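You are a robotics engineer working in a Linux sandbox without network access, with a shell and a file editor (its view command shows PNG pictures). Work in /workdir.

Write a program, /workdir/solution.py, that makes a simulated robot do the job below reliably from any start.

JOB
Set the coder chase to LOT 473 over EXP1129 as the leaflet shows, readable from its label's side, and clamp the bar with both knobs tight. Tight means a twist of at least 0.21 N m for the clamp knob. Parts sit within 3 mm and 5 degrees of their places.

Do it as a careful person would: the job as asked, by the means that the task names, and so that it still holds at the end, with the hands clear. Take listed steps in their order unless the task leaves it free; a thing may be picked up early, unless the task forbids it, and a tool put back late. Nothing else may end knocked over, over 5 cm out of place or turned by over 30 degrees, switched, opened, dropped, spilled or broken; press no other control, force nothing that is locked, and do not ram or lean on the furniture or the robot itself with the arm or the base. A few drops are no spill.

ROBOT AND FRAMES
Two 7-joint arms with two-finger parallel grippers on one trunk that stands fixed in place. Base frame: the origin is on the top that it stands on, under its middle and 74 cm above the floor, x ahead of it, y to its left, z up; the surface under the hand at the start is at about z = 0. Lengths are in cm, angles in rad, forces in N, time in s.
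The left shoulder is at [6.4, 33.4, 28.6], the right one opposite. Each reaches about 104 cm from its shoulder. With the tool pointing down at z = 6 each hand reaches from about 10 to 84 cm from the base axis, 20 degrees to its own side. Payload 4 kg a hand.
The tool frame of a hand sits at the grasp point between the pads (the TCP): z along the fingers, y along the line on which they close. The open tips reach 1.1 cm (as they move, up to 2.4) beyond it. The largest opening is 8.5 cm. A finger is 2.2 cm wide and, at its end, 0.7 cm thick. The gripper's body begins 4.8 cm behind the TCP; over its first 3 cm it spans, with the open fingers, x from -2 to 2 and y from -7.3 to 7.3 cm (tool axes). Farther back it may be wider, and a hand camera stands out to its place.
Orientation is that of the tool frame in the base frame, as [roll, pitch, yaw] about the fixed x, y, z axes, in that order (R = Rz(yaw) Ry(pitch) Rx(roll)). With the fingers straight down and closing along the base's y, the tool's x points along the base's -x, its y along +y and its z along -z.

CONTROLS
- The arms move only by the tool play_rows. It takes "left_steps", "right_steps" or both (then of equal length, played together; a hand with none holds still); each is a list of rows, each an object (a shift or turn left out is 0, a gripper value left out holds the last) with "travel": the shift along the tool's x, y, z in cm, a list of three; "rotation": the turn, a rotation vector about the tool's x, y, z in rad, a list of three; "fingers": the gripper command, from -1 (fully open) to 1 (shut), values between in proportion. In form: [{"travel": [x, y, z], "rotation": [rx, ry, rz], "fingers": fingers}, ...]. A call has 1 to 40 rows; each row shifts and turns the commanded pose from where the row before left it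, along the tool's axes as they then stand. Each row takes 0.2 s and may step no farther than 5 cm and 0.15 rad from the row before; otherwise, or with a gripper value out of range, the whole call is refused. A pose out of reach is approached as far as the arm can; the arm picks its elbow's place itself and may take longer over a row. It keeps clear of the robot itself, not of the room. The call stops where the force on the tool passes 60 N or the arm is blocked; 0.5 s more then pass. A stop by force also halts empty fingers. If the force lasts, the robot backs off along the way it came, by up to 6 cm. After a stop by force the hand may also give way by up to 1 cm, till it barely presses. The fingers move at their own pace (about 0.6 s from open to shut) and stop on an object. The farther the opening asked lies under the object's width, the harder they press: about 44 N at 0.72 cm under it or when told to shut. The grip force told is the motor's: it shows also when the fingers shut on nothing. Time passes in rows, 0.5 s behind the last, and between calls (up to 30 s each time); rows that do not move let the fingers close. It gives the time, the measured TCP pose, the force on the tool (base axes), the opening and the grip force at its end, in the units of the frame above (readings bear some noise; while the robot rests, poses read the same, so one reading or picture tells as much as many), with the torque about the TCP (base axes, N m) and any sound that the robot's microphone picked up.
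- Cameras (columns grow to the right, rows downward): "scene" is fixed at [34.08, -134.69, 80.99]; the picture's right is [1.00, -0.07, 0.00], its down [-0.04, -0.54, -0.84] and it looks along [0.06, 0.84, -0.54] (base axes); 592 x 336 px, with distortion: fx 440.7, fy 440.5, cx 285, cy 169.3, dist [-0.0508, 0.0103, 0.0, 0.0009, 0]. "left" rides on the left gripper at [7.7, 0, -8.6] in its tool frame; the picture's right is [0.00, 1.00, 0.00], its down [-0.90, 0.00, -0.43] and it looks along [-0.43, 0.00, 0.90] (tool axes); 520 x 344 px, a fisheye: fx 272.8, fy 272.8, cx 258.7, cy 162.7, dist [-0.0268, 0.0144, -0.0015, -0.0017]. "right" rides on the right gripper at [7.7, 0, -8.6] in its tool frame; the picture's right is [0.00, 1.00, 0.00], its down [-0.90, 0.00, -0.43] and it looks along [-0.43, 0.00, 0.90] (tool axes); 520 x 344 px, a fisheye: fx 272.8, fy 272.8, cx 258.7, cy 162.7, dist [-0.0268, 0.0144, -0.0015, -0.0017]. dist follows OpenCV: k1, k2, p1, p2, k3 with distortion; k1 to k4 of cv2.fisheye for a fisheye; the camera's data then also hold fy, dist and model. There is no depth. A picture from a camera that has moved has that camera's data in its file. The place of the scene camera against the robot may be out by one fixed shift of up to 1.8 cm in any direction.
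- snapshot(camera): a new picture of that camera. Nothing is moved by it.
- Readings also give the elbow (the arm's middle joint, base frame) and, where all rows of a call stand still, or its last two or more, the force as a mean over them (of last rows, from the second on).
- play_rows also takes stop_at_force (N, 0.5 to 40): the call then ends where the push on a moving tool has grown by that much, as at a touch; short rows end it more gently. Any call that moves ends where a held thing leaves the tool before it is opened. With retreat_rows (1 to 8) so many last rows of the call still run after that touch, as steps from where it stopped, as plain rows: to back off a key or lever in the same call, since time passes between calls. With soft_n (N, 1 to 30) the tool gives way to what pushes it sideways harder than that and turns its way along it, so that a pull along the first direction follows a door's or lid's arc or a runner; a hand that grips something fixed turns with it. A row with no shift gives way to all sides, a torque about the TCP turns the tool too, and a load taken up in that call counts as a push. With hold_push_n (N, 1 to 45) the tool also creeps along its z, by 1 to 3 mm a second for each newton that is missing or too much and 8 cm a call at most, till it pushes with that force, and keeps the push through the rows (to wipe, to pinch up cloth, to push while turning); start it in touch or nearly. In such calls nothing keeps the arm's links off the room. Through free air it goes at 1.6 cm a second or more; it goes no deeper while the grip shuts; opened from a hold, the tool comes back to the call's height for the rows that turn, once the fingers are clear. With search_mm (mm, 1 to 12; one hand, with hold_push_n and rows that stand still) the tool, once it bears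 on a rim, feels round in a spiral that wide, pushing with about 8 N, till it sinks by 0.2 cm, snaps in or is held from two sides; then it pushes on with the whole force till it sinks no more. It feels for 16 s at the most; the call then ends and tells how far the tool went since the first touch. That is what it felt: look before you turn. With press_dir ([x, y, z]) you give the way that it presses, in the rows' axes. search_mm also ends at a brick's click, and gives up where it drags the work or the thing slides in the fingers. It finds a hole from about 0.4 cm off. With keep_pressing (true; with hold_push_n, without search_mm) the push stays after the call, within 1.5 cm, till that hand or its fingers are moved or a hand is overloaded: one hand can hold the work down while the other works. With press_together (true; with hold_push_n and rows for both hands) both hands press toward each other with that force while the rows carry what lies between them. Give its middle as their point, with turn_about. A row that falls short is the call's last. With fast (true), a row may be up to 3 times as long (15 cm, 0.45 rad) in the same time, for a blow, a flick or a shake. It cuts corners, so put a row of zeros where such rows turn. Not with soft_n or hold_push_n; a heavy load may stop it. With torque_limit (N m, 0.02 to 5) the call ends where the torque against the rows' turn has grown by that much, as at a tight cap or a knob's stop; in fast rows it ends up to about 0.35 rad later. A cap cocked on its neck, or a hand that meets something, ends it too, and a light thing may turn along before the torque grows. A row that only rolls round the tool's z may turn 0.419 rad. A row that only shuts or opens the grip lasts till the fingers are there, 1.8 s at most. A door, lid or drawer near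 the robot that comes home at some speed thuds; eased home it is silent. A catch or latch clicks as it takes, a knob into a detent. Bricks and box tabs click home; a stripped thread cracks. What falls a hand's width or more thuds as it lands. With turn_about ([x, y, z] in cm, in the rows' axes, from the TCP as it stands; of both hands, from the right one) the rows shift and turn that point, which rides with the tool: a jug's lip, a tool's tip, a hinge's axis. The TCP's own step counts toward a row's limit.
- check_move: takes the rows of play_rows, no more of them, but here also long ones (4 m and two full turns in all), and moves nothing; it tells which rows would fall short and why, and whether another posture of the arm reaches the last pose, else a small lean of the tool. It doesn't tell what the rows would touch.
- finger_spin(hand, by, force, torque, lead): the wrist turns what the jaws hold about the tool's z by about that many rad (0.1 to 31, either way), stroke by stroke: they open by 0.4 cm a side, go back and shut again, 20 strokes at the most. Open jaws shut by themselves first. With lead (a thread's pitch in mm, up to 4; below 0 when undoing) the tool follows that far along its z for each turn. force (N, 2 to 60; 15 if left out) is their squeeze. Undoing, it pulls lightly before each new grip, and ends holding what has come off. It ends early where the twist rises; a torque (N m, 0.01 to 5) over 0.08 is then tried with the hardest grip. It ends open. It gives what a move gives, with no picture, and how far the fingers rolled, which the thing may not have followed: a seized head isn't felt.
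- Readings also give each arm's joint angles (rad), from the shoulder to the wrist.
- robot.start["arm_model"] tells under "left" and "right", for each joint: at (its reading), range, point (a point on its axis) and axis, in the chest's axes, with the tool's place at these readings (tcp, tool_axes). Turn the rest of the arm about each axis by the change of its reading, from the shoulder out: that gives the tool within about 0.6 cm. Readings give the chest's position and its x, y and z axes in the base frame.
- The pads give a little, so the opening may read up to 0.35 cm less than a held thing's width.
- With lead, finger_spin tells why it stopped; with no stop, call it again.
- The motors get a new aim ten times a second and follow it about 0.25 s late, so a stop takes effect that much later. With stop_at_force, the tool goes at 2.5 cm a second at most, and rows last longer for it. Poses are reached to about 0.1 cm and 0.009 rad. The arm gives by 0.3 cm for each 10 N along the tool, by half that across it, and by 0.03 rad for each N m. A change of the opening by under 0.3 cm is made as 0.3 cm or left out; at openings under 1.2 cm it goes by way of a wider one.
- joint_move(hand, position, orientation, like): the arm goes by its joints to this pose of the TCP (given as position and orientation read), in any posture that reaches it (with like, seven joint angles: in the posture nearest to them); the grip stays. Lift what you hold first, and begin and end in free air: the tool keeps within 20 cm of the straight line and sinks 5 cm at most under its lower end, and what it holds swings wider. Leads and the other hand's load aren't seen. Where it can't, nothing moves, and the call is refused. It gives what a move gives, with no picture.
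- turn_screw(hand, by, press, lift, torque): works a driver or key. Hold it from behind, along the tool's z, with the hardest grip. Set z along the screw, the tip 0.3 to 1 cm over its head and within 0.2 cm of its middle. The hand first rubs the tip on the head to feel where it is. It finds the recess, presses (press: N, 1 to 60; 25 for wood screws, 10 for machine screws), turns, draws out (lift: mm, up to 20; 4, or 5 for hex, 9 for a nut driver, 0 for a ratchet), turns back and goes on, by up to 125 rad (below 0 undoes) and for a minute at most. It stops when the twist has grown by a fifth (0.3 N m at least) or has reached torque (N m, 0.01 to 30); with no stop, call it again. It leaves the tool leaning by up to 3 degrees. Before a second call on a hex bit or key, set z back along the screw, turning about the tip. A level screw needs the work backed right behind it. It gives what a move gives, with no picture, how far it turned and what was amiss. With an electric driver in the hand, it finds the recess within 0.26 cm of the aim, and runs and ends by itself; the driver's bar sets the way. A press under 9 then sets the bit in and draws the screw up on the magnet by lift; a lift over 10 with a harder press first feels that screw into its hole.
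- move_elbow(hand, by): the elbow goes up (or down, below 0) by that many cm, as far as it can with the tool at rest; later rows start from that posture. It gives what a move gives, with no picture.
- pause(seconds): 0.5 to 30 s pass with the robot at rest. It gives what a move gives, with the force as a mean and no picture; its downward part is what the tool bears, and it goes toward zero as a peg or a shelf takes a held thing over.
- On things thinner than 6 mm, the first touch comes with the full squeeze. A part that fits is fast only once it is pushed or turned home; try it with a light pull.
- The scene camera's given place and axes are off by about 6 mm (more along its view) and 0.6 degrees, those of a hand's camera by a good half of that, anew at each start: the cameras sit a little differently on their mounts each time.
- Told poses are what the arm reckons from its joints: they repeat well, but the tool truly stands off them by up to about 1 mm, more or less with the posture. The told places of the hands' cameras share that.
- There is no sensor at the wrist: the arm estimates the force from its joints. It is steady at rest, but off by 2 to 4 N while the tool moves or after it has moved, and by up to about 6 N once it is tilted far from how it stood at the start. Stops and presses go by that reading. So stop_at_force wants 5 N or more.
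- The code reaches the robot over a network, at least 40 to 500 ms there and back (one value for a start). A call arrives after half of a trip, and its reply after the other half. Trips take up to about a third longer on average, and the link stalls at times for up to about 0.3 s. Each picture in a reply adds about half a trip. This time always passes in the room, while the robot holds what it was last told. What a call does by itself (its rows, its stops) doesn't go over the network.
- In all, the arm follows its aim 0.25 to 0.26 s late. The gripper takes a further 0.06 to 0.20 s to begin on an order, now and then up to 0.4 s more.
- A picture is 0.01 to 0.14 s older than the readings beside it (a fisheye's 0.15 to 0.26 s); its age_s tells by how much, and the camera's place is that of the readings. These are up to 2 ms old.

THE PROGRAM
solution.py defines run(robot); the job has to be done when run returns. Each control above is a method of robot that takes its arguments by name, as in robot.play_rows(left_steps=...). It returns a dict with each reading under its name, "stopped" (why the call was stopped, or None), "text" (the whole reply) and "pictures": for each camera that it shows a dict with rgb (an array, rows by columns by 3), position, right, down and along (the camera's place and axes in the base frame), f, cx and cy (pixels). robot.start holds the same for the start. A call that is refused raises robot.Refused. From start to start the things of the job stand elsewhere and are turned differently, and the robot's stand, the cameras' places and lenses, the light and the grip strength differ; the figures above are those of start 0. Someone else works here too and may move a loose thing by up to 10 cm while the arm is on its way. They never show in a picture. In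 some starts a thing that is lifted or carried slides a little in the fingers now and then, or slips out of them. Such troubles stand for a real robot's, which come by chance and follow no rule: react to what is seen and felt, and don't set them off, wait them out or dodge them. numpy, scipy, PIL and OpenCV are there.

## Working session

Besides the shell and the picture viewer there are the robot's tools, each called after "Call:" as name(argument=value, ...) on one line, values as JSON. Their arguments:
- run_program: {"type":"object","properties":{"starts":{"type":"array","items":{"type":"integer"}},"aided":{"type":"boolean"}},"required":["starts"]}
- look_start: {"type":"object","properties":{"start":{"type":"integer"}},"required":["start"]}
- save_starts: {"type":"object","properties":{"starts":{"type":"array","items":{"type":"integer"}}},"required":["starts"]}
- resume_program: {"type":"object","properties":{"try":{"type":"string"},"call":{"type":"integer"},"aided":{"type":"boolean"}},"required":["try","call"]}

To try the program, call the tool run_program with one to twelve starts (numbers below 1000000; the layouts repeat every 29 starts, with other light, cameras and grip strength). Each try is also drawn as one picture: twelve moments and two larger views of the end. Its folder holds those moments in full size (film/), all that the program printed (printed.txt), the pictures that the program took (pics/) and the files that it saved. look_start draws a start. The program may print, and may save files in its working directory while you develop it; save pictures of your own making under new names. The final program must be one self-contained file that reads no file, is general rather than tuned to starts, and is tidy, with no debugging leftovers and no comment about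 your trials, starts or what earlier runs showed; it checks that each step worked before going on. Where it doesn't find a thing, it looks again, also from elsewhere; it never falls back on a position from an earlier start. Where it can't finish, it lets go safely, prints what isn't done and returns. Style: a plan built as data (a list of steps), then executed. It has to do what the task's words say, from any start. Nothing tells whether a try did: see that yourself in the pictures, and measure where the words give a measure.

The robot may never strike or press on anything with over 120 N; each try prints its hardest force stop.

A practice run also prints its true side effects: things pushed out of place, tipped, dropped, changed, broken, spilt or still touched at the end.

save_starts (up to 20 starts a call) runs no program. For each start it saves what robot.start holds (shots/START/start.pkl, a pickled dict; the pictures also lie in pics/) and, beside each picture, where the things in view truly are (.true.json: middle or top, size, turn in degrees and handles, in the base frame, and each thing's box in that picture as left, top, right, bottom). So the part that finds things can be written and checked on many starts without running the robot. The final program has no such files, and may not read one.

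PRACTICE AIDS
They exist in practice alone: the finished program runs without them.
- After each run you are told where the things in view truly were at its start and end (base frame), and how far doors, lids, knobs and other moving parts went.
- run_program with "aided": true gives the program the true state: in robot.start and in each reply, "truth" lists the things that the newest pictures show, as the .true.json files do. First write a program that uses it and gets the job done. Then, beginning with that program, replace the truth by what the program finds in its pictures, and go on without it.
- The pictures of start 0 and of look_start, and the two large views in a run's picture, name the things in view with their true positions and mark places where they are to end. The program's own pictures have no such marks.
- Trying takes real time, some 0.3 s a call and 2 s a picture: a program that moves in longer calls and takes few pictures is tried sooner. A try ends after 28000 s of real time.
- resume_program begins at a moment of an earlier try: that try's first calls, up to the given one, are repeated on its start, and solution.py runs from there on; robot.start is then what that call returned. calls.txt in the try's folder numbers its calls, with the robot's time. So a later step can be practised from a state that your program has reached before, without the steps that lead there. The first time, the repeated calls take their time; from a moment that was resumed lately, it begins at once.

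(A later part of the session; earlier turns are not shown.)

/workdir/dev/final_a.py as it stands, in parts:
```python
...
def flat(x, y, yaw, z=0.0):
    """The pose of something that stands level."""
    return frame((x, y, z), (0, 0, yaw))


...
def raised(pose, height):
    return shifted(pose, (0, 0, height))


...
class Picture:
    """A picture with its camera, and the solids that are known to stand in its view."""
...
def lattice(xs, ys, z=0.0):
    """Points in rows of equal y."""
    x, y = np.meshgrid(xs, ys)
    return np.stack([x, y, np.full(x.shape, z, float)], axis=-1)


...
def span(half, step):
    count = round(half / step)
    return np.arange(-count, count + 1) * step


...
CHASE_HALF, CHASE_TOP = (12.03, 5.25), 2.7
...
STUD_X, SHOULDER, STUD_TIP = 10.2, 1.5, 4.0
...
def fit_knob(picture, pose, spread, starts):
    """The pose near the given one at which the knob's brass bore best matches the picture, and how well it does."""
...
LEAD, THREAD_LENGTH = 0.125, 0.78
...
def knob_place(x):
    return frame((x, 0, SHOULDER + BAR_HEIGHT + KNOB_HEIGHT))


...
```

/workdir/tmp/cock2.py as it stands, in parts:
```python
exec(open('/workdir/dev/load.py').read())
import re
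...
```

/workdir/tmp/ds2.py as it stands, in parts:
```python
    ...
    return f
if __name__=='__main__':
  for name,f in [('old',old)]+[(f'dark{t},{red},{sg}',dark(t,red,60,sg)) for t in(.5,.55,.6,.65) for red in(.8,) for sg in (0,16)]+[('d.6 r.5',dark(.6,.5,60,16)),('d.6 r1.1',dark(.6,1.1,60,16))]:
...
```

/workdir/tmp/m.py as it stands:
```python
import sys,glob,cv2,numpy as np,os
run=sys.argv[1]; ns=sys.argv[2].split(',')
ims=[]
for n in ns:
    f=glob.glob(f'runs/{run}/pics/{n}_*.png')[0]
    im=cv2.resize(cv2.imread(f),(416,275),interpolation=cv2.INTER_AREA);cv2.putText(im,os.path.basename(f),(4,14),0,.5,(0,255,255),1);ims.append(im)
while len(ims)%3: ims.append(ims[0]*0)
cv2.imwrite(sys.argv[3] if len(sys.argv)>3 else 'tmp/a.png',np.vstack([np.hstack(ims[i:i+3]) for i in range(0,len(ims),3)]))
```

```bash
cd /workdir; cat dev/p7_cell.py dev/p8_grips.py | grep -v '#D$'
```

```text
# ---------------------------------------------------------------- knowing where things are

NEEDED = collections.Counter([*"LOT473EXP1129", "bar", "knob", "knob"])
READABLE = 6.5


def aimed(spot, yaw, lean, distance, camera):
    """The tool pose that shows the spot above the fingers, at that distance from the camera."""
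    tool = pointing_down(0, 0, 0, yaw, lean)
    return shifted(tool, spot - apply(tool @ camera, np.array([0, -0.15, 0.99]) * distance))


class Cell:
    """The robot and what it knows of the bench."""

    def __init__(self, robot):
        self.robot, self.readings = robot, robot.start
        self.fixtures, self.trays, self.parts, self.pictures = list(MAST), [], [], []
        self.leaflet, self.top, self.chase = None, None, Part("chase", np.eye(4))
        self.filled, self.last_seen, self.busy = {}, {}, None
        self.bank = sign_bank()
        self.hands = [Hand(self, name) for name in ("left", "right")]

    def loose(self):
        return [p for p in self.parts if not p.placed and p is not self.chase
                and all(p is not hand.load for hand in self.hands)]

    def low_solids(self, near, without=(), reach=26):
        """The solids of the trays and parts round a pose."""
        solids = self.trays + [solid for part in self.parts if part not in without for solid in part.solids()]
        return [solid for solid in solids if solid.distance(near[:3, 3]) < reach]

    def scene_picture(self, data):
        return Picture(data, self.fixtures + [solid for hand in self.hands for solid in hand.solids()])

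    def look_round(self):
        """Both hands draw in, rise and turn; that shows the leaflet, the wall, the trays and the bench's top."""
        pictures = self.pictures or [self.scene_picture(self.robot.start["pictures"]["scene"])]
        height, spin = (46, 1.1) if len(pictures) // 7 % 2 else (38, 2.1)
        for hand in self.hands:
            bearing, _, _, now = hand.arm.polar(hand.tool)[:4]
            tools = hand.arm.from_polar(np.array([(bearing, 33, height, angle, 0, 0)
                                                  for angle in (now, math.copysign(spin, now))]))
            hand.follow(tools[:1])
            hand.hop(hand.arm.posture(tools)[1])
        pictures.append(self.scene_picture(self.robot.snapshot(camera="scene")["pictures"]["scene"]))
        for hand in self.hands:
            own, step = [hand.picture()], frame(rotvec=hand.arm.polar(hand.tool)[3] * UP)
            for _ in range(2):
                hand.follow([hand.tool @ step])
                own.append(hand.picture())
            hand.tint = np.median([picture.tint for picture in own])
            pictures += own
        self.pictures, self.leaflet = pictures, find_leaflet(pictures)
        if self.leaflet is None:
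            raise Trouble("the leaflet is not in sight")
        for picture in pictures:
            picture.blockers += leaflet_solids(self.leaflet)
        wall = find_wall(pictures, self.leaflet)
        self.fixtures = MAST + leaflet_solids(self.leaflet) + [box(wall, (-200, 0, -10), (200, 50, 200))]
        half = np.array([*TRAY_HALF, 0]) + 0.4
        self.trays = [box(tray, -half, (*half[:2], TRAY_TOP)) for tray in find_trays(pictures)]
        self.top = mosaic(pictures, REACHED, lambda p: bench_shows(p, REACHED))[0] > 0.5
        self.choose_rests()

    def choose_rests(self):
        """Each arm rests high up and swung away from the other one as far as the wall lets it."""
        for hand in self.hands:
            tools = hand.arm.from_polar(np.array([(bearing, 41, 41, 0, 0, 0) for bearing in span(1.2, 0.05)]))
            room = hand.slack(tools, FULL_OPENING, other=[])
            clear = np.linalg.norm(tools[:, :3, 3] - hand.other.arm.shoulder, axis=1)
            hand.rest = tools[np.argmax(50 * np.minimum(room, 2) + clear)]

    def view(self, targets, weights, spots, distance, hands=None, avoid=()):
        """Takes a picture from where a hand sees most of the targets sharply; avoid lists yaws already used."""
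        sharp = 0.7 * self.hands[0].last_picture.focal[0] / distance
        options = []
        for hand in hands or self.hands:
            views = list(itertools.product(spots, np.arange(0, 2 * math.pi, math.pi / 8), (0.0, 0.3, 0.7, -0.35)))
            tools = np.array([aimed(*view, distance, hand.camera) for view in views])
            postures = hand.arm.posture(tools)
            moves = np.linalg.norm((postures - hand.reading("joint angles")) * (50, 50, 30, 40, 20, 20, 25), axis=1)
            free = hand.slack(postures, hand.opening, hand.load_balls()) > 0.5
            for (_, yaw, lean), tool, move in itertools.compress(zip(views, tools, moves), free):
                picture = hand.preview(tool, hand.opening)
                gain = weights @ (picture.sees(targets) * np.clip(picture.sharpness(targets) / sharp, 0, 1) ** 4)
                effort = move + 150 * abs(lean - 0.1)
                fresh = min([abs(wrap(yaw - used)) for used in avoid] + [2.0]) / 2
                options.append((gain * fresh / (1 + effort / 400), hand, tool))
        for worth, hand, tool in sorted(options, key=lambda option: -option[0])[:12]:
            with contextlib.suppress(Trouble):
                if worth > 0:
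                    hand.travel(tool)
                    return hand.picture()
        raise Trouble("no camera gets a view")

    def forget(self, part):
        """The part is not where it was thought to be; older pictures would mislead the search for it."""
        if part in self.parts:
            self.parts.remove(part)
        self.last_seen[part.sign or part.kind], self.pictures = part.pose, []

    def take_in(self, picture):
        """Notes and returns the blocks and knobs that a picture shows; forgets parts where it shows the bare bench."""
        fixed = self.trays + [solid for part in self.parts if part not in self.loose() for solid in part.solids()]
        for part in self.loose():
            face = part.face()
            if (picture.sharpness(face).min() > 5 and picture.sees(face, fixed).all()
                    and bench_shows(picture, face).all() and np.ptp(picture.at(picture.light, face)) < 0.25):
                self.forget(part)
        shown = []
        for seen in find_blocks(picture, self.bank) + find_knobs(picture, fixed):
            foot = seen.pose[:3, 3] * (1, 1, 0.6)
            if any(tray.distance(foot) < 0 for tray in self.trays):
                seen.sign = "spare"
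            elif any(solid.distance(foot) < 0.4 for solid in fixed + self.fixtures):
                continue
            same = [p for p in self.loose() if p.kind == seen.kind and apart(p.pose, seen.pose)[0] < 1.9]
            if not same:
                self.parts.append(seen)
            elif same[0] not in shown and seen.sharpness > min(same[0].sharpness, READABLE):
                seen.pose = min(seen.likes(seen.pose), key=lambda pose: apart(pose, same[0].pose)[1])
                vars(same[0]).update(vars(seen))
            shown += same[:1] or [seen]
        return shown

    def lacking(self):
        return NEEDED - collections.Counter(part.sign or part.kind for part in self.parts)

    def spot_plates(self):
        """Tells the chase and the bar, where they are not known, from all the latest pictures together."""
        if self.pictures and self.chase not in self.parts:
            pose, score = find_chase(self.pictures)
            if score > 70:
                self.move_chase(pose)
                for hand in self.hands:
                    hand.calibrated = False
                self.parts = [part for part in self.parts if part.placed
                              or self.chase.solids()[0].distance(part.pose[:3, 3] * (1, 1, 0)) > 0] + [self.chase]
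        if self.pictures and self.chase in self.parts and self.lacking()["bar"]:
            pose, score = find_bar(self.pictures, self.chase.pose, self.chase.solids() + self.trays)
            if score > 90:
                self.parts.append(Part("bar", pose))

    def search(self, found, near=None):
        """Looks over the bench from close by, from a spot outward, until found() gives something; returns that."""
        points = apply(self.leaflet, lattice(span(57, 3), np.arange(-57, 12, 3), TYPE_HEIGHT)).reshape(-1, 3)
        points = points[np.all([solid.distance(points) > 1 for solid in self.fixtures + self.trays], axis=0)]
        centre = apply(self.leaflet, (0, -20, 0)) if near is None else near[:3, 3]
        away = np.linalg.norm(points - centre, axis=1)
        weights = 1 / (1 + (away / (40 if near is None else 12)) ** 4)
        on_top = cv2.morphologyEx(self.top.astype(np.uint8), cv2.MORPH_CLOSE, np.ones((41, 41), np.uint8))
        weights *= 0.05 + on_top[lattice_index(REACHED, points)]
        crowd = np.exp(-(np.linalg.norm(points[:, None] - points, axis=-1) / 10) ** 2)
        for _ in range(24):
            self.spot_plates()
            result = found()
            if result:
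                return result
            order = np.argsort(-crowd @ weights)
            try:
                picture = self.view(points, weights, points[order[[0, 6]]], 30)
            except Trouble:
                weights *= 1 - crowd[order[0]]
                continue
            self.pictures = self.pictures[-20:] + [picture]
            if self.chase in self.parts:
                self.take_in(picture)
            weights *= np.where(picture.sees(points) & (picture.sharpness(points) > READABLE), 0.03,
                                1 - 0.4 * crowd[order[0]])
        return found()

    def over_chase(self, kinds=("type", "bar", "knob")):
        """The solids that stand up from the chase's plate: its studs and the parts of these kinds that are set."""
        return self.chase.solids()[1:] + [solid for part in self.parts if part.placed and part.kind in kinds
                                          for solid in part.solids()]

    def on_chase(self):
        """The same in the chase's axes."""
        return [Box(inverse(self.chase.pose) @ solid.pose, solid.half) for solid in self.over_chase()]

    def fit_chase(self, picture):
        """Corrects the chase's pose, and that of what is set in it, from a picture taken above it.

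        A full chase has no pockets to go by.  Its signs then tell the pose or, if hidden, its outline confirms it.
        """
        pose, spread = None, np.array([0.3, 0.3, 0.02, 0.001, 0.001, 0.02])
        if len(self.filled) >= len(POCKETS) - 1:
            above = copy.copy(picture)
            above.blockers = picture.blockers + self.over_chase(("bar", "knob"))
            pose, spread = fit_type(above, self.chase.pose, self.filled), spread / 10
        if pose is None:
            pose, met = fit_outlines([picture], self.chase.pose, chase_outlines(self.filled), spread, (0.5, 0.25, 0.15),
                                     self.on_chase())
            if met[:2].sum() < (1.1 if len(self.filled) < 8 else 0.55):
                self.forget(self.chase)
                raise Trouble("the chase is not where it was")
        self.move_chase(pose)

    def move_chase(self, pose):
        for part in self.parts:
            if part.placed:
                part.pose = pose @ inverse(self.chase.pose) @ part.pose
        self.chase.pose = pose

    def calibrate(self, hand):
        """Finds how the hand's camera truly sits on its mount, from pictures of the chase from all round."""
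        targets = apply(self.chase.pose, lattice(span(12, 2), span(5, 2.5))).reshape(-1, 3)
        pictures = []
        for x, distance in ((-4, 27), (4, 27), (0, 21), (0, 24)):
            used = [yaw_of(picture.tool) for picture in pictures]
            pictures.append(self.view(targets, np.ones(len(targets)), apply(self.chase.pose, [(x, 0, 0)]), distance,
                                      [hand], used))
        pose = flat(*self.chase.pose[:2, 3], yaw_of(self.chase.pose), CHASE_TOP)
        pose = pose if self.filled else label_in_front(pictures, pose)
        mount, pose, met = fit_mount(pictures, pose, chase_outlines(self.filled), self.on_chase())
        if met < 0.62:
            self.forget(self.chase)
            raise Trouble("the chase is not where it was")
        hand.mount, hand.calibrated = mount, True
        self.move_chase(pose)


# ---------------------------------------------------------------- choosing grips

RELAY_COST = 3.0
STROKE_ANGLE = 2 * math.pi / 5


@dataclass(eq=False)
class Grip:
    """The tool's pose in a part's axes, the width between the fingers, and how much is to be said against it."""
    tool: np.ndarray
    width: float
    cost: float


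def pinch(point, yaw, lean, beyond, width, cost):
    """The grip whose finger tips reach so far beyond a point of the part."""
    return Grip(pointing_down(*point, yaw, lean) @ frame((0, 0, beyond - tip_reach(width))), width, cost)


def block_grips():
    """The best grip takes the head by its ends, a little to the right, so the fingers pass the block set before it."""
    for quarter in range(4):
        yaw, width = quarter * math.pi / 2, 2 * HEAD_HALF[1 - quarter % 2]
        if quarter % 2 == 0:
            yield pinch((0.25, 0, -0.75), yaw, 0, 0.45, width, 0)
        for lean in (0, 0.16, 0.32, 0.48, 0.64, 0.79, -0.16, -0.32, -0.55, -0.79):
            yield pinch((0, 0, -0.75), yaw, lean, 0.15, width, 0.5 + 2 * abs(lean) + (lean < 0))


def fallen_grips():
    """Aslant, a lying block can be stood up and one on its head laid down; other grips only move it elsewhere."""
    for quarter, side in itertools.product(range(4), (1, -1)):
        yaw, across = quarter * math.pi / 2, 1 - quarter % 2
        for lean, cost in ((0.79, 0), (0.68, 0.3), (0.9, 0.3), (1.2, 1), (1.57, 1), (1.95, 1.2), (2.36, 1.5)):
            yield pinch((0, 0, -0.75), yaw, side * lean, -0.1, 2 * HEAD_HALF[across], cost)
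        for lean, cost in ((2.36, 0), (2.75, 1)):
            yield pinch((0, 0, -2.7), yaw, side * lean, 0.1, 2 * SHANK_HALF[across], cost)
        for lean in (0, 0.5, -0.5):
            lengthways = pinch((0, 0, 0), side * math.pi / 2, lean, 0, TYPE_HEIGHT, 1.5 + abs(lean))
            lengthways.tool = flat(0, 0, yaw, -TYPE_HEIGHT / 2) @ frame(rotvec=(0, math.pi / 2, 0)) @ lengthways.tool
            yield lengthways


GRIPS = {
    "type": list(block_grips()),
    "fallen": list(fallen_grips()),
    "bar": [pinch((x, 0, -0.5), 0, lean, 0.22 - 0.8 * lean, 2 * BAR_HALF[1], x - 1.8 + 8 * lean)
            for x in (1.8, 3.2, 4.6) for lean in (0, 0.2)],
    "knob": [pinch((0, 0, 0.45 * abs(lean) - 0.95), 0, lean, 0.3, 3.0, 5 * abs(lean))
             for lean in (0, 0.25, -0.25, 0.5, 0.65, 0.79)],
}
BAR_END_GRIPS = [pinch((x, 0, -0.5), 0, 0, 0.22, 2 * BAR_HALF[1], abs(x) / 4) for x in (-11.5, -9.5, -7, 7, 9.5, 11.5)]


@dataclass(eq=False)
class Berth:
    """A hand at a part that has the given pose, with the opening and the way out for which there is room."""
    hand: Hand
    grip: Grip
    pose: np.ndarray
    opening: float
    rise: float
    cost: float

    def way_in(self, pose=None):
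        return way_out((self.pose if pose is None else pose) @ self.grip.tool, self.rise)[::-1]


def from_above(pose, grip):
    return (pose @ grip.tool)[2, 2] < -0.6


def berths(cell, part, poses, hands=None, grips=None, plays=(2.0, 1.2, 0.7), rises=(4.3, 1.0), cost=0.0, nearer=0.0):
    """All the ways in which a hand can stand at the part, were it at one of these poses.

    With nearer, the fingers may come that much closer to the things round it.
    """
    among, found = [solid.grown(-nearer) for solid in cell.low_solids(poses[0], [part])], []
    for hand, pose, grip in itertools.product(hands or cell.hands, poses, grips or GRIPS[part.kind]):
        tool, load = pose @ grip.tool, part.balls(inverse(grip.tool))
        if not from_above(pose, grip) or hand.arm.room(hand.arm.posture(tool[None]))[0] < 0:
            continue
        for rise, play in itertools.product(rises, plays):
            way = way_out(tool, rise)
            slack = min(hand.slack(way, grip.width + play, among=among).min(),
                        hand.slack(way[:1], grip.width, among=among)[0])
            if slack > 0 and hand.slack(way[-1:], grip.width + play, load)[0] > -1:
                reach = hand.arm.room(hand.arm.posture(way)).min()
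                price = cost + grip.cost + 0.5 * (plays[0] - play) + 0.2 * (rises[0] - rise) + max(1 - 8 * reach, 0)
                found.append(Berth(hand, grip, pose, grip.width + play, rise, price + hand.shunned(way[-1])))
                break
    return sorted(found, key=lambda berth: berth.cost)


def first_of(found, purpose):
    if not found:
        raise Trouble(f"no hand has room to {purpose}")
    return found[0]


def taking_berths(cell, part, poses, hands=None, grips=None):
    return berths(cell, part, poses, hands, grips) or berths(cell, part, poses, hands, grips, (0.6,), nearer=0.4)


def free_spots(cell, part, towards):
    """Spots of bare bench with room to set the part down and take it up again, the handiest first."""
    radius = 15 if part.kind == "bar" else 5
    bare = cv2.erode(cv2.morphologyEx(cell.top.astype(np.uint8), cv2.MORPH_CLOSE, np.ones((13, 13), np.uint8)),
                     cv2.getStructuringElement(cv2.MORPH_ELLIPSE, (21, 21)))
    spots = REACHED[::6, ::6][bare[::6, ::6] > 0]
    solids = cell.fixtures + [hand.arm.column()[0] for hand in cell.hands] + cell.low_solids(part.pose, [part], 200)
    room = np.min([solid.distance(spots + 2 * UP) for solid in solids], axis=0)
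    detour = np.linalg.norm(spots - part.pose[:3, 3], axis=1) + np.linalg.norm(spots - towards[:3, 3], axis=1)
    order = np.argsort(detour - 8 * np.minimum(room, radius + 3))
    return spots[order][room[order] > (3 if part.kind == "bar" else radius)]


def resting_poses(cell, part, spot, rest):
    """The poses in which the part has room to rest on that spot."""
    solids = cell.low_solids(frame(spot), [part]) + cell.fixtures
    poses = [flat(*spot[:2], yaw) @ rest for yaw in np.arange(0, 2 * math.pi, math.pi / 4)]
    return [pose for pose in poses if min(solid.distance(part.balls(pose)[:, :3]).min() for solid in solids) > 3]


def roomy_berths(cell, part, poses, hands=None, grips=None):
    return berths(cell, part, poses, hands, grips, (2.0,), (4.3,))


@dataclass
class Carry:
    """A hand takes a part at one berth and leaves it at another."""
    cost: float = math.inf
    take: Berth = None
    leave: Berth = None

    def or_cheaper(self, cell, take, leave, later=0.0):
        hand = take.hand
        spin = np.ptp(hand.arm.posture(np.array([take.pose, leave.pose]) @ take.grip.tool)[:, 6])
        cost = take.cost + leave.cost + later + 0.4 * (hand is not cell.busy) + (not hand.calibrated) + 0.05 * spin
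        return Carry(cost, take, leave) if cost < self.cost else self


def plan_relay(cell, part, takes, rest, towards, onward, best, fair):
    """The best carry so far, or a cheaper one to a free spot, where onward(pose) tells the cost of going on.

    The longer the search lasts, the more it settles for above a fair cost.
    """
    takes = [take for take in takes if from_above(rest, take.grip)][:6]
    for count, spot in enumerate(free_spots(cell, part, towards)[:150] if takes else ()):
        if best.cost < fair + count / 15:
            break
        for pose in resting_poses(cell, part, spot, rest):
            later = onward(pose) + RELAY_COST
            for take in takes if later < best.cost else ():
                for leave in roomy_berths(cell, part, [pose], [take.hand], [take.grip]):
                    best = best.or_cheaper(cell, take, leave, later)
    return best


def plan_carry(cell, part, takes, ends):
    """How to carry the part to one of the ends, or to a free spot for a change of grip."""
    def onward(pose):
        return next((again.cost + end.cost for end in ends[:4]
                     for again in roomy_berths(cell, part, part.likes(pose), [end.hand], [end.grip])), math.inf)

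    best = Carry()
    if not ends:
        raise Trouble(f"no hand has room to set {part}")
    for take, end in itertools.product(takes, ends):
        if take.hand is end.hand and take.grip is end.grip:
            best = best.or_cheaper(cell, take, end)
    fair = takes[0].cost + ends[0].cost + ends[0].grip.cost + RELAY_COST + 1.5
    best = plan_relay(cell, part, takes, UPRIGHT[part.kind], ends[0].pose, onward, best, fair)
    if best.take is None:
        raise Trouble(f"there is no way to carry {part}")
    return best


def plan_righting(cell, part, takes):
    """How to stand a fallen block up or, failing that, to lay it where that can be done."""
    aslant = [grip for grip in GRIPS["fallen"] if from_above(UPRIGHT["type"], grip)]
    best = Carry()
    for rest, grips in ((UPRIGHT["type"], GRIPS["type"][:1]), (LYING[0], aslant), (LYING[1], aslant)):
        def onward(pose):
            return min((berth.cost for berth in roomy_berths(cell, part, part.likes(pose), None, grips)),
                       default=math.inf)
        best = plan_relay(cell, part, takes, rest, part.pose, onward, best, RELAY_COST + 4)
        if best.take is not None:
            return best
    raise Trouble(f"there is no way to turn {part} over")


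def spare_berth(cell, hand):
    """Where the hand can put the part that it holds on the bench."""
    part, grip = hand.load, hand.berth.grip
    rest = next(rest for rest in (UPRIGHT.get(part.kind, UPRIGHT["type"]), *LYING, ON_ITS_HEAD,
                                  *(lying @ flat(0, 0, math.pi) for lying in LYING)) if from_above(rest, grip))
    for spot in free_spots(cell, part, part.pose)[:100]:
        poses = resting_poses(cell, part, spot, rest)
        found = poses and [berth for berth in roomy_berths(cell, part, poses, [hand], [grip])
                           if not hand.shunned(berth.way_in()[0])]
        if found:
            return min(found, key=lambda berth: berth.cost + apart(berth.pose, part.pose)[1])
    raise Trouble(f"there is no room to put {part} down")


def pocket_berths(cell, part, seat):
    """Where the fingers have no room beside the other blocks, they let go above them and the block slides home."""
    found = berths(cell, part, [seat], plays=(0.8,), rises=(3.0,))
    for short in (1.15, 1.5):
        early = berths(cell, part, [raised(seat, short)], plays=(0.8,), rises=(3 - short,), cost=4 * short)
        found += [berth for berth in early if not any(b.hand is berth.hand and b.grip is berth.grip for b in found)]
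    return sorted(found, key=lambda berth: berth.cost)


def bar_berths(cell, part, seat):
    return berths(cell, part, part.likes(seat), plays=(1.2,), rises=(3.3,))


def knob_berths(cell, part, seat):
    return berths(cell, part, part.likes(seat), None, GRIPS["knob"][:4], (1.2,), (3.0,))


def stroke(knob, grip):
    """The tool's poses as it turns a knob clockwise, from half a stroke before its pose to half a stroke behind."""
    return np.array([knob @ flat(0, 0, -angle) @ grip.tool for angle in span(STROKE_ANGLE / 2, STROKE_ANGLE / 10)])


def turning_berths(cell, part, seat):
    """The berths at a knob on its stud that leave room for a stroke, the roomiest first."""
    found, among = [], cell.low_solids(seat, [part])
    for berth in knob_berths(cell, part, seat):
        hand, tools = berth.hand, stroke(berth.pose, berth.grip)
        if hand.slack(tools, berth.opening, among=among).min() > 0:
            room = hand.slack(np.array([raised(tool, 2) for tool in tools]), berth.opening, among=[]).min()
            berth.cost += max(1 - room / 2, 0) + 0.3 * (hand is not cell.busy) + 1.0 * (not hand.calibrated)
            found.append(berth)
    return sorted(found, key=lambda berth: berth.cost)
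```

```bash
cd /workdir; cat runs/054_start160/pics/1084_right.json; echo; sed -n '/^class Picture/,/^def mosaic/p' dev/p3_picture.py | head -110; grep -n "def fit_mount" -A36 dev/p3_picture.py; grep -n "def picture" -A22 dev/p6_hand.py;  grep -n "self.camera\b" dev/p6_hand.py; for s in 152 153 154 155 156 157 159 160 161; do echo $s $(ls runs/054_start$s/pics/*.png | xargs -n1 basename | sort -n | tail -6); done; ls runs/054_start158/pics/*.png | xargs -n1 basename | sort -n | head -50 | tr '\n' ' '
```

```text
{"position": [48.19, -39.17, 24.88], "right": [-0.7118, -0.7024, 0.0023], "down": [-0.6346, 0.6444, 0.4266], "along": [-0.3011, 0.3022, -0.9044], "f": 272.8, "cx": 258.7, "cy": 162.7, "fy": 272.8, "dist": [-0.0268, 0.0144, -0.0015, -0.0017], "model": "fisheye", "age_s": 0.18}
class Picture:
    """A picture with its camera, and the solids that are known to stand in its view."""

    def __init__(self, data, blockers, tint=None):
        axes = np.array([data["right"], data["down"], data["along"]], float).T
        self.told = frame(data["position"], Rotation.from_matrix(axes).as_rotvec())
        self.pose = self.told
        self.focal, self.centre = np.array([data["f"], data["fy"]]), np.array([data["cx"], data["cy"]])
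        self.lens, self.fisheye = np.array(data["dist"], float), data["model"] == "fisheye"
        self.blockers = list(blockers)
        self.rgb = data["rgb"].astype(np.float32)
        logs = np.log(cv2.GaussianBlur(self.rgb, (0, 0), 0.7) + 6)
        blue, light = logs[..., 2] - logs[..., 0], logs[..., 1]
        self.tint = self.bench_tint(blue, light) if tint is None else tint
        bench = (np.abs(blue - self.tint) < 0.07) & (light > 3.9)
        self.level = np.median(light[bench]) if bench.mean() > 0.02 else np.percentile(light, 65)
        # Both are zero on the bench's blue top, whatever the light and the camera's colour cast.
        self.blue, self.light = blue - self.tint, light - self.level

    @staticmethod
    def bench_tint(blue, light):
        values = blue[(light > 3.9) & (blue < 1.0)]
        tint = np.percentile(values, 90)
        for _ in range(5):
            tint = np.median(values[np.abs(values - tint) <= 0.1])
        return tint

    @property
    def eye(self):
        return self.pose[:3, 3]

    def project(self, points, pose=None):
        pose = self.pose if pose is None else pose
        local = (points - pose[:3, 3]) @ pose[:3, :3]
        side, k = np.hypot(local[..., 0], local[..., 1]) + 1e-9, self.lens
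        if self.fisheye:
            angle = np.arctan2(side, local[..., 2])
            radius = angle * np.polyval([k[3], k[2], k[1], k[0], 1], np.minimum(angle, 1.3) ** 2)
        else:
            slope = side / np.maximum(local[..., 2], 1e-3)
            radius = slope * np.polyval([k[4], k[1], k[0], 1], np.minimum(slope, 1.5) ** 2)
        return self.centre + self.focal * local[..., :2] * (radius / side)[..., None]

    def inside(self, pixels, border=3):
        size = np.array(self.rgb.shape[1::-1])
        within = ((pixels > border) & (pixels < size - 1 - border)).all(axis=-1)
        return within & (np.linalg.norm(pixels - self.centre, axis=-1) < 1.05 * self.focal[0])

    def sees(self, points, also=()):
        seen = self.inside(self.project(points))
        for solid in (*self.blockers, *also):
            seen[seen] = ~solid.hides(self.eye, points[seen])
        return seen

    def sample(self, image, pixels):
        grid = pixels.astype(np.float32).reshape(-1, pixels.shape[-2], 2)
        values = cv2.remap(image, grid, None, cv2.INTER_LINEAR, borderMode=cv2.BORDER_REPLICATE)
        return values.reshape(pixels.shape[:-1] + image.shape[2:])

    def at(self, image, points):
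        return self.sample(image, self.project(points))

    def exactly(self, image, points):
        """Like at, but smooth down to the least shift of the points."""
        return map_coordinates(image, np.moveaxis(self.project(points), -1, 0)[::-1], float, order=1, mode="nearest")

    def sharpness(self, points):
        """Pixels to the centimetre on a level face, along its most foreshortened way."""
        way = self.eye - points
        return self.focal[0] * way[..., 2] / (way * way).sum(axis=-1)


def lattice(xs, ys, z=0.0):
    """Points in rows of equal y."""
    x, y = np.meshgrid(xs, ys)
    return np.stack([x, y, np.full(x.shape, z, float)], axis=-1)


def lattice_index(points, spots):
    """Rows and columns of the lattice points nearest to the spots."""
    index = np.round((spots - points[0, 0])[..., 1::-1] / (points[0, 1, 0] - points[0, 0, 0])).astype(int)
    return tuple(np.clip(index, 0, np.array(points.shape[:2]) - 1).T)


def span(half, step):
    count = round(half / step)
    return np.arange(-count, count + 1) * step


def blur(image, sigma):
    return cv2.GaussianBlur(np.asarray(image, np.float32), (0, 0), sigma)


def best_matches(layers, pattern, points, yaws, count=1, gap=6.0):
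    """Where a pattern, turned by any of the yaws, answers most to maps that lie over a lattice of points.

    pattern(x, y) gives one weight for each map.  The result is a list of (score, pose), best first.
    """
    step = points[0, 1, 0] - points[0, 0, 0]
    local = lattice(span(pattern.radius, step), span(pattern.radius, step))
    best, best_yaw = np.full(points.shape[:2], -np.inf), np.zeros(points.shape[:2])
    for yaw in yaws:
        x, y, _ = np.moveaxis(local @ turn(yaw * UP), -1, 0)
        weights = [np.asarray(w, np.float32) for w in pattern(x, y, yaw)]
        score = sum(cv2.filter2D(np.asarray(layer, np.float32), -1, w, borderType=cv2.BORDER_CONSTANT)
                    for layer, w in zip(layers, weights)) * step ** 2
        best_yaw[score > best] = yaw
        best = np.maximum(best, score)
    found = []
    for _ in range(count):
263:def fit_mount(pictures, pose, outlines, own):
264-    """How a camera truly sits on its mount, from its pictures of one thing that stands on the bench.
265-
266-    The result is the camera's correction, the thing's pose and the least share of its outlines that a picture meets.
267-    The arm may be a little off its told pose in each picture.
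268-    """
269-    spread = np.array([(0.4, 0.4, 0.4, 0.008, 0.008, 0.008), (1, 1, 0.03, 0.002, 0.002, 0.05)]
270-                      + [(0.06, 0.06, 0.06, 0.002, 0.002, 0.002)] * len(pictures))
271-
272-    def poses(values):
273-        mount, moved, *offs = (nudged(np.eye(4), row) for row in values.reshape(-1, 6) * spread)
274-        return mount, pose @ moved, [picture.told @ off @ mount for picture, off in zip(pictures, offs)]
275-
276-    def misses(values):
277-        _, thing, cameras = poses(values)
278-        return [np.concatenate([s.errors(thing, camera) for s in group]) for group, camera in zip(groups, cameras)]
279-
280-    values = np.zeros(spread.size)
281-    for reach in (0.9, 0.6, 0.35, 0.2, 0.15):
282-        _, thing, cameras = poses(values)
283-        for picture, camera in zip(pictures, cameras):
284-            picture.pose = camera
285-        groups = [[sight(picture, thing, outline, reach, own) for outline in outlines] for picture in pictures]
286-        values = least_squares(lambda v: np.r_[v, softened(np.concatenate(misses(v)), max(4 * reach, 0.6))], values,
287-                               max_nfev=15).x
288-    met = [(np.abs(miss) < 1).sum() / max(sum(s.sought for s in group), 8)
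289-           for miss, group in zip(misses(values), groups)]
290-    return *poses(values)[:2], min(met)
291-
292-
238:    def picture(self):
239-        """A new picture.  The camera's place on the tool is kept as a mean, since the readings bear some noise."""
240-        data = self.robot.snapshot(camera=self.name)["pictures"][self.name]
241-        blockers = self.blockers(self.tool, self.opening) + self.other.solids() + self.solids()[2:4]
242-        self.last_picture = picture = Picture(data, blockers, self.tint)
243-        self.pictures_taken += 1
244-        self.camera = between(self.camera, inverse(self.tool) @ picture.told, 1 / self.pictures_taken)
245-        picture.pose = picture.told @ self.mount
246-        picture.tool = picture.told @ inverse(self.camera)
247-        return picture
248-
249-    def preview(self, tool, opening):
250-        """A stand-in for the picture from that pose, to tell what it would show."""
251-        picture = copy.copy(self.last_picture)
252-        picture.pose, picture.blockers = tool @ self.camera, self.blockers(tool, opening)
253-        return picture
254-
255-
62:        self.camera, self.pictures_taken = inverse(self.tool) @ camera.told, 1
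244:        self.camera = between(self.camera, inverse(self.tool) @ picture.told, 1 / self.pictures_taken)
246:        picture.tool = picture.told @ inverse(self.camera)
252:        picture.pose, picture.blockers = tool @ self.camera, self.blockers(tool, opening)
152 543_right.png 550_right.png 552_right.png 736_right.png 738_right.png 925_right.png
153 560_left.png 568_left.png 571_left.png 759_left.png 763_right.png 939_right.png
154 536_right.png 544_right.png 547_right.png 732_right.png 734_right.png 924_right.png
155 501_right.png 509_right.png 511_right.png 693_right.png 698_left.png 889_left.png
156 512_right.png 519_right.png 522_right.png 702_right.png 704_right.png 880_right.png
157 453_right.png 462_right.png 466_right.png 643_right.png 645_right.png 825_right.png
159 479_right.png 486_right.png 490_right.png 681_right.png 684_right.png 893_right.png
160 691_right.png 869_right.png 871_right.png 904_right.png 908_right.png 1084_right.png
161 539_left.png 546_left.png 548_left.png 752_left.png 757_right.png 938_right.png
000_left.png 000_right.png 000_scene.png 008_scene.png 009_left.png 013_left.png 017_left.png 018_right.png 022_right.png 026_right.png 032_right.png 039_left.png 047_right.png 053_left.png 057_right.png 064_left.png 071_right.png 074_right.png 078_right.png 081_right.png 087_right.png 089_right.png 091_right.png 095_right.png 099_right.png 101_right.png 103_right.png 106_right.png 109_right.png 113_right.png 117_right.png 119_right.png 121_right.png 125_right.png 130_right.png 133_right.png 138_right.png 143_right.png 149_right.png 156_right.png 160_right.png 165_right.png 170_right.png 178_right.png 183_right.png 188_right.png 194_right.png 201_right.png 206_right.png 211_right.png 
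```

```bash
cd /workdir; cat > tmp/k.py <<'EOF'
exec(open('/workdir/dev/load.py').read())
def pic(run,n):
    f=glob.glob(f'/workdir/runs/{run}/pics/{n:03d}_*.png')[0];d=json.load(open(f[:-3]+'json'));d['rgb']=cv2.imread(f)[...,::-1];p=Picture(d,[]);p.name=f.split('_')[-1][:-4];return p
CH={152:(36.3,-26.7,-46,552,736,738,925),153:(35.7,-26.5,-45,571,759,763,939),154:(21.2,3.7,-91,547,732,734,924),155:(31.1,-30.3,167,511,693,698,889),156:(34.3,-25.5,-48,522,702,704,880),157:(20.8,1.2,-91,466,643,645,825),159:(28.4,-32.7,-105,490,681,684,893),160:(35.7,-26.5,-45,691,869,871,1084),161:(30.1,27.9,-135,548,752,757,938)}
if __name__=='__main__':
  tiles=[]
  for s,(x,y,a,*ns) in CH.items():
    ch=flat(x,y,math.radians(a),CHASE_TOP);out=[]
    for sx,(b,e) in zip((-STUD_X,STUD_X),(ns[:2],ns[2:])):
        pb,pe=pic(f'054_start{s}',b),pic(f'054_start{s}',e)
        top=ch@raised(knob_place(sx),THREAD_LENGTH)
        p0,m0=fit_knob(pb,top,(.4,.4,0,0,0,0),lattice(span(1,.2),span(1,.2)).reshape(-1,3))
        p1,m1=fit_knob(pe,p0,(.03,.03,.6,0,0,0),[(0,0,z) for z in span(1.5,.15)])
        out+= [round((p1-p0)[2,3],2),round(m0,2),round(m1,2)]
    print(s,out)
    im=cv2.resize(pe.rgb[...,::-1].astype(np.uint8),(416,275),interpolation=cv2.INTER_AREA);cv2.putText(im,str(s),(4,14),0,.5,(0,255,255),1);tiles.append(im)
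  cv2.imwrite('tmp/a.png',np.vstack([np.hstack(tiles[i:i+3]) for i in range(0,9,3)]))
EOF
python3 tmp/k.py; python3 tmp/m.py 054_start158 071,074,078,081,087,089,091,095,099,101,103,106,109,113,117,119,121,125 tmp/b.png
```

```text
152 [np.float64(-0.54), np.float64(0.97), np.float64(0.97), np.float64(-0.77), np.float64(0.97), np.float64(0.97)]
153 [np.float64(-0.71), np.float64(0.98), np.float64(0.98), np.float64(-0.93), np.float64(0.97), np.float64(0.97)]
154 [np.float64(-0.69), np.float64(0.98), np.float64(0.98), np.float64(-0.71), np.float64(0.98), np.float64(0.98)]
155 [np.float64(-0.73), np.float64(0.97), np.float64(0.98), np.float64(-0.71), np.float64(0.98), np.float64(0.98)]
156 [np.float64(-0.7), np.float64(0.97), np.float64(0.98), np.float64(-0.8), np.float64(0.97), np.float64(0.97)]
157 [np.float64(-0.57), np.float64(0.98), np.float64(0.99), np.float64(-0.7), np.float64(0.98), np.float64(0.99)]
159 [np.float64(-0.56), np.float64(0.97), np.float64(0.97), np.float64(-0.7), np.float64(0.97), np.float64(0.97)]
160 [np.float64(-0.75), np.float64(0.98), np.float64(0.98), np.float64(-0.71), np.float64(0.98), np.float64(0.98)]
161 [np.float64(-0.61), np.float64(0.98), np.float64(0.98), np.float64(-0.71), np.float64(0.98), np.float64(0.99)]
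```

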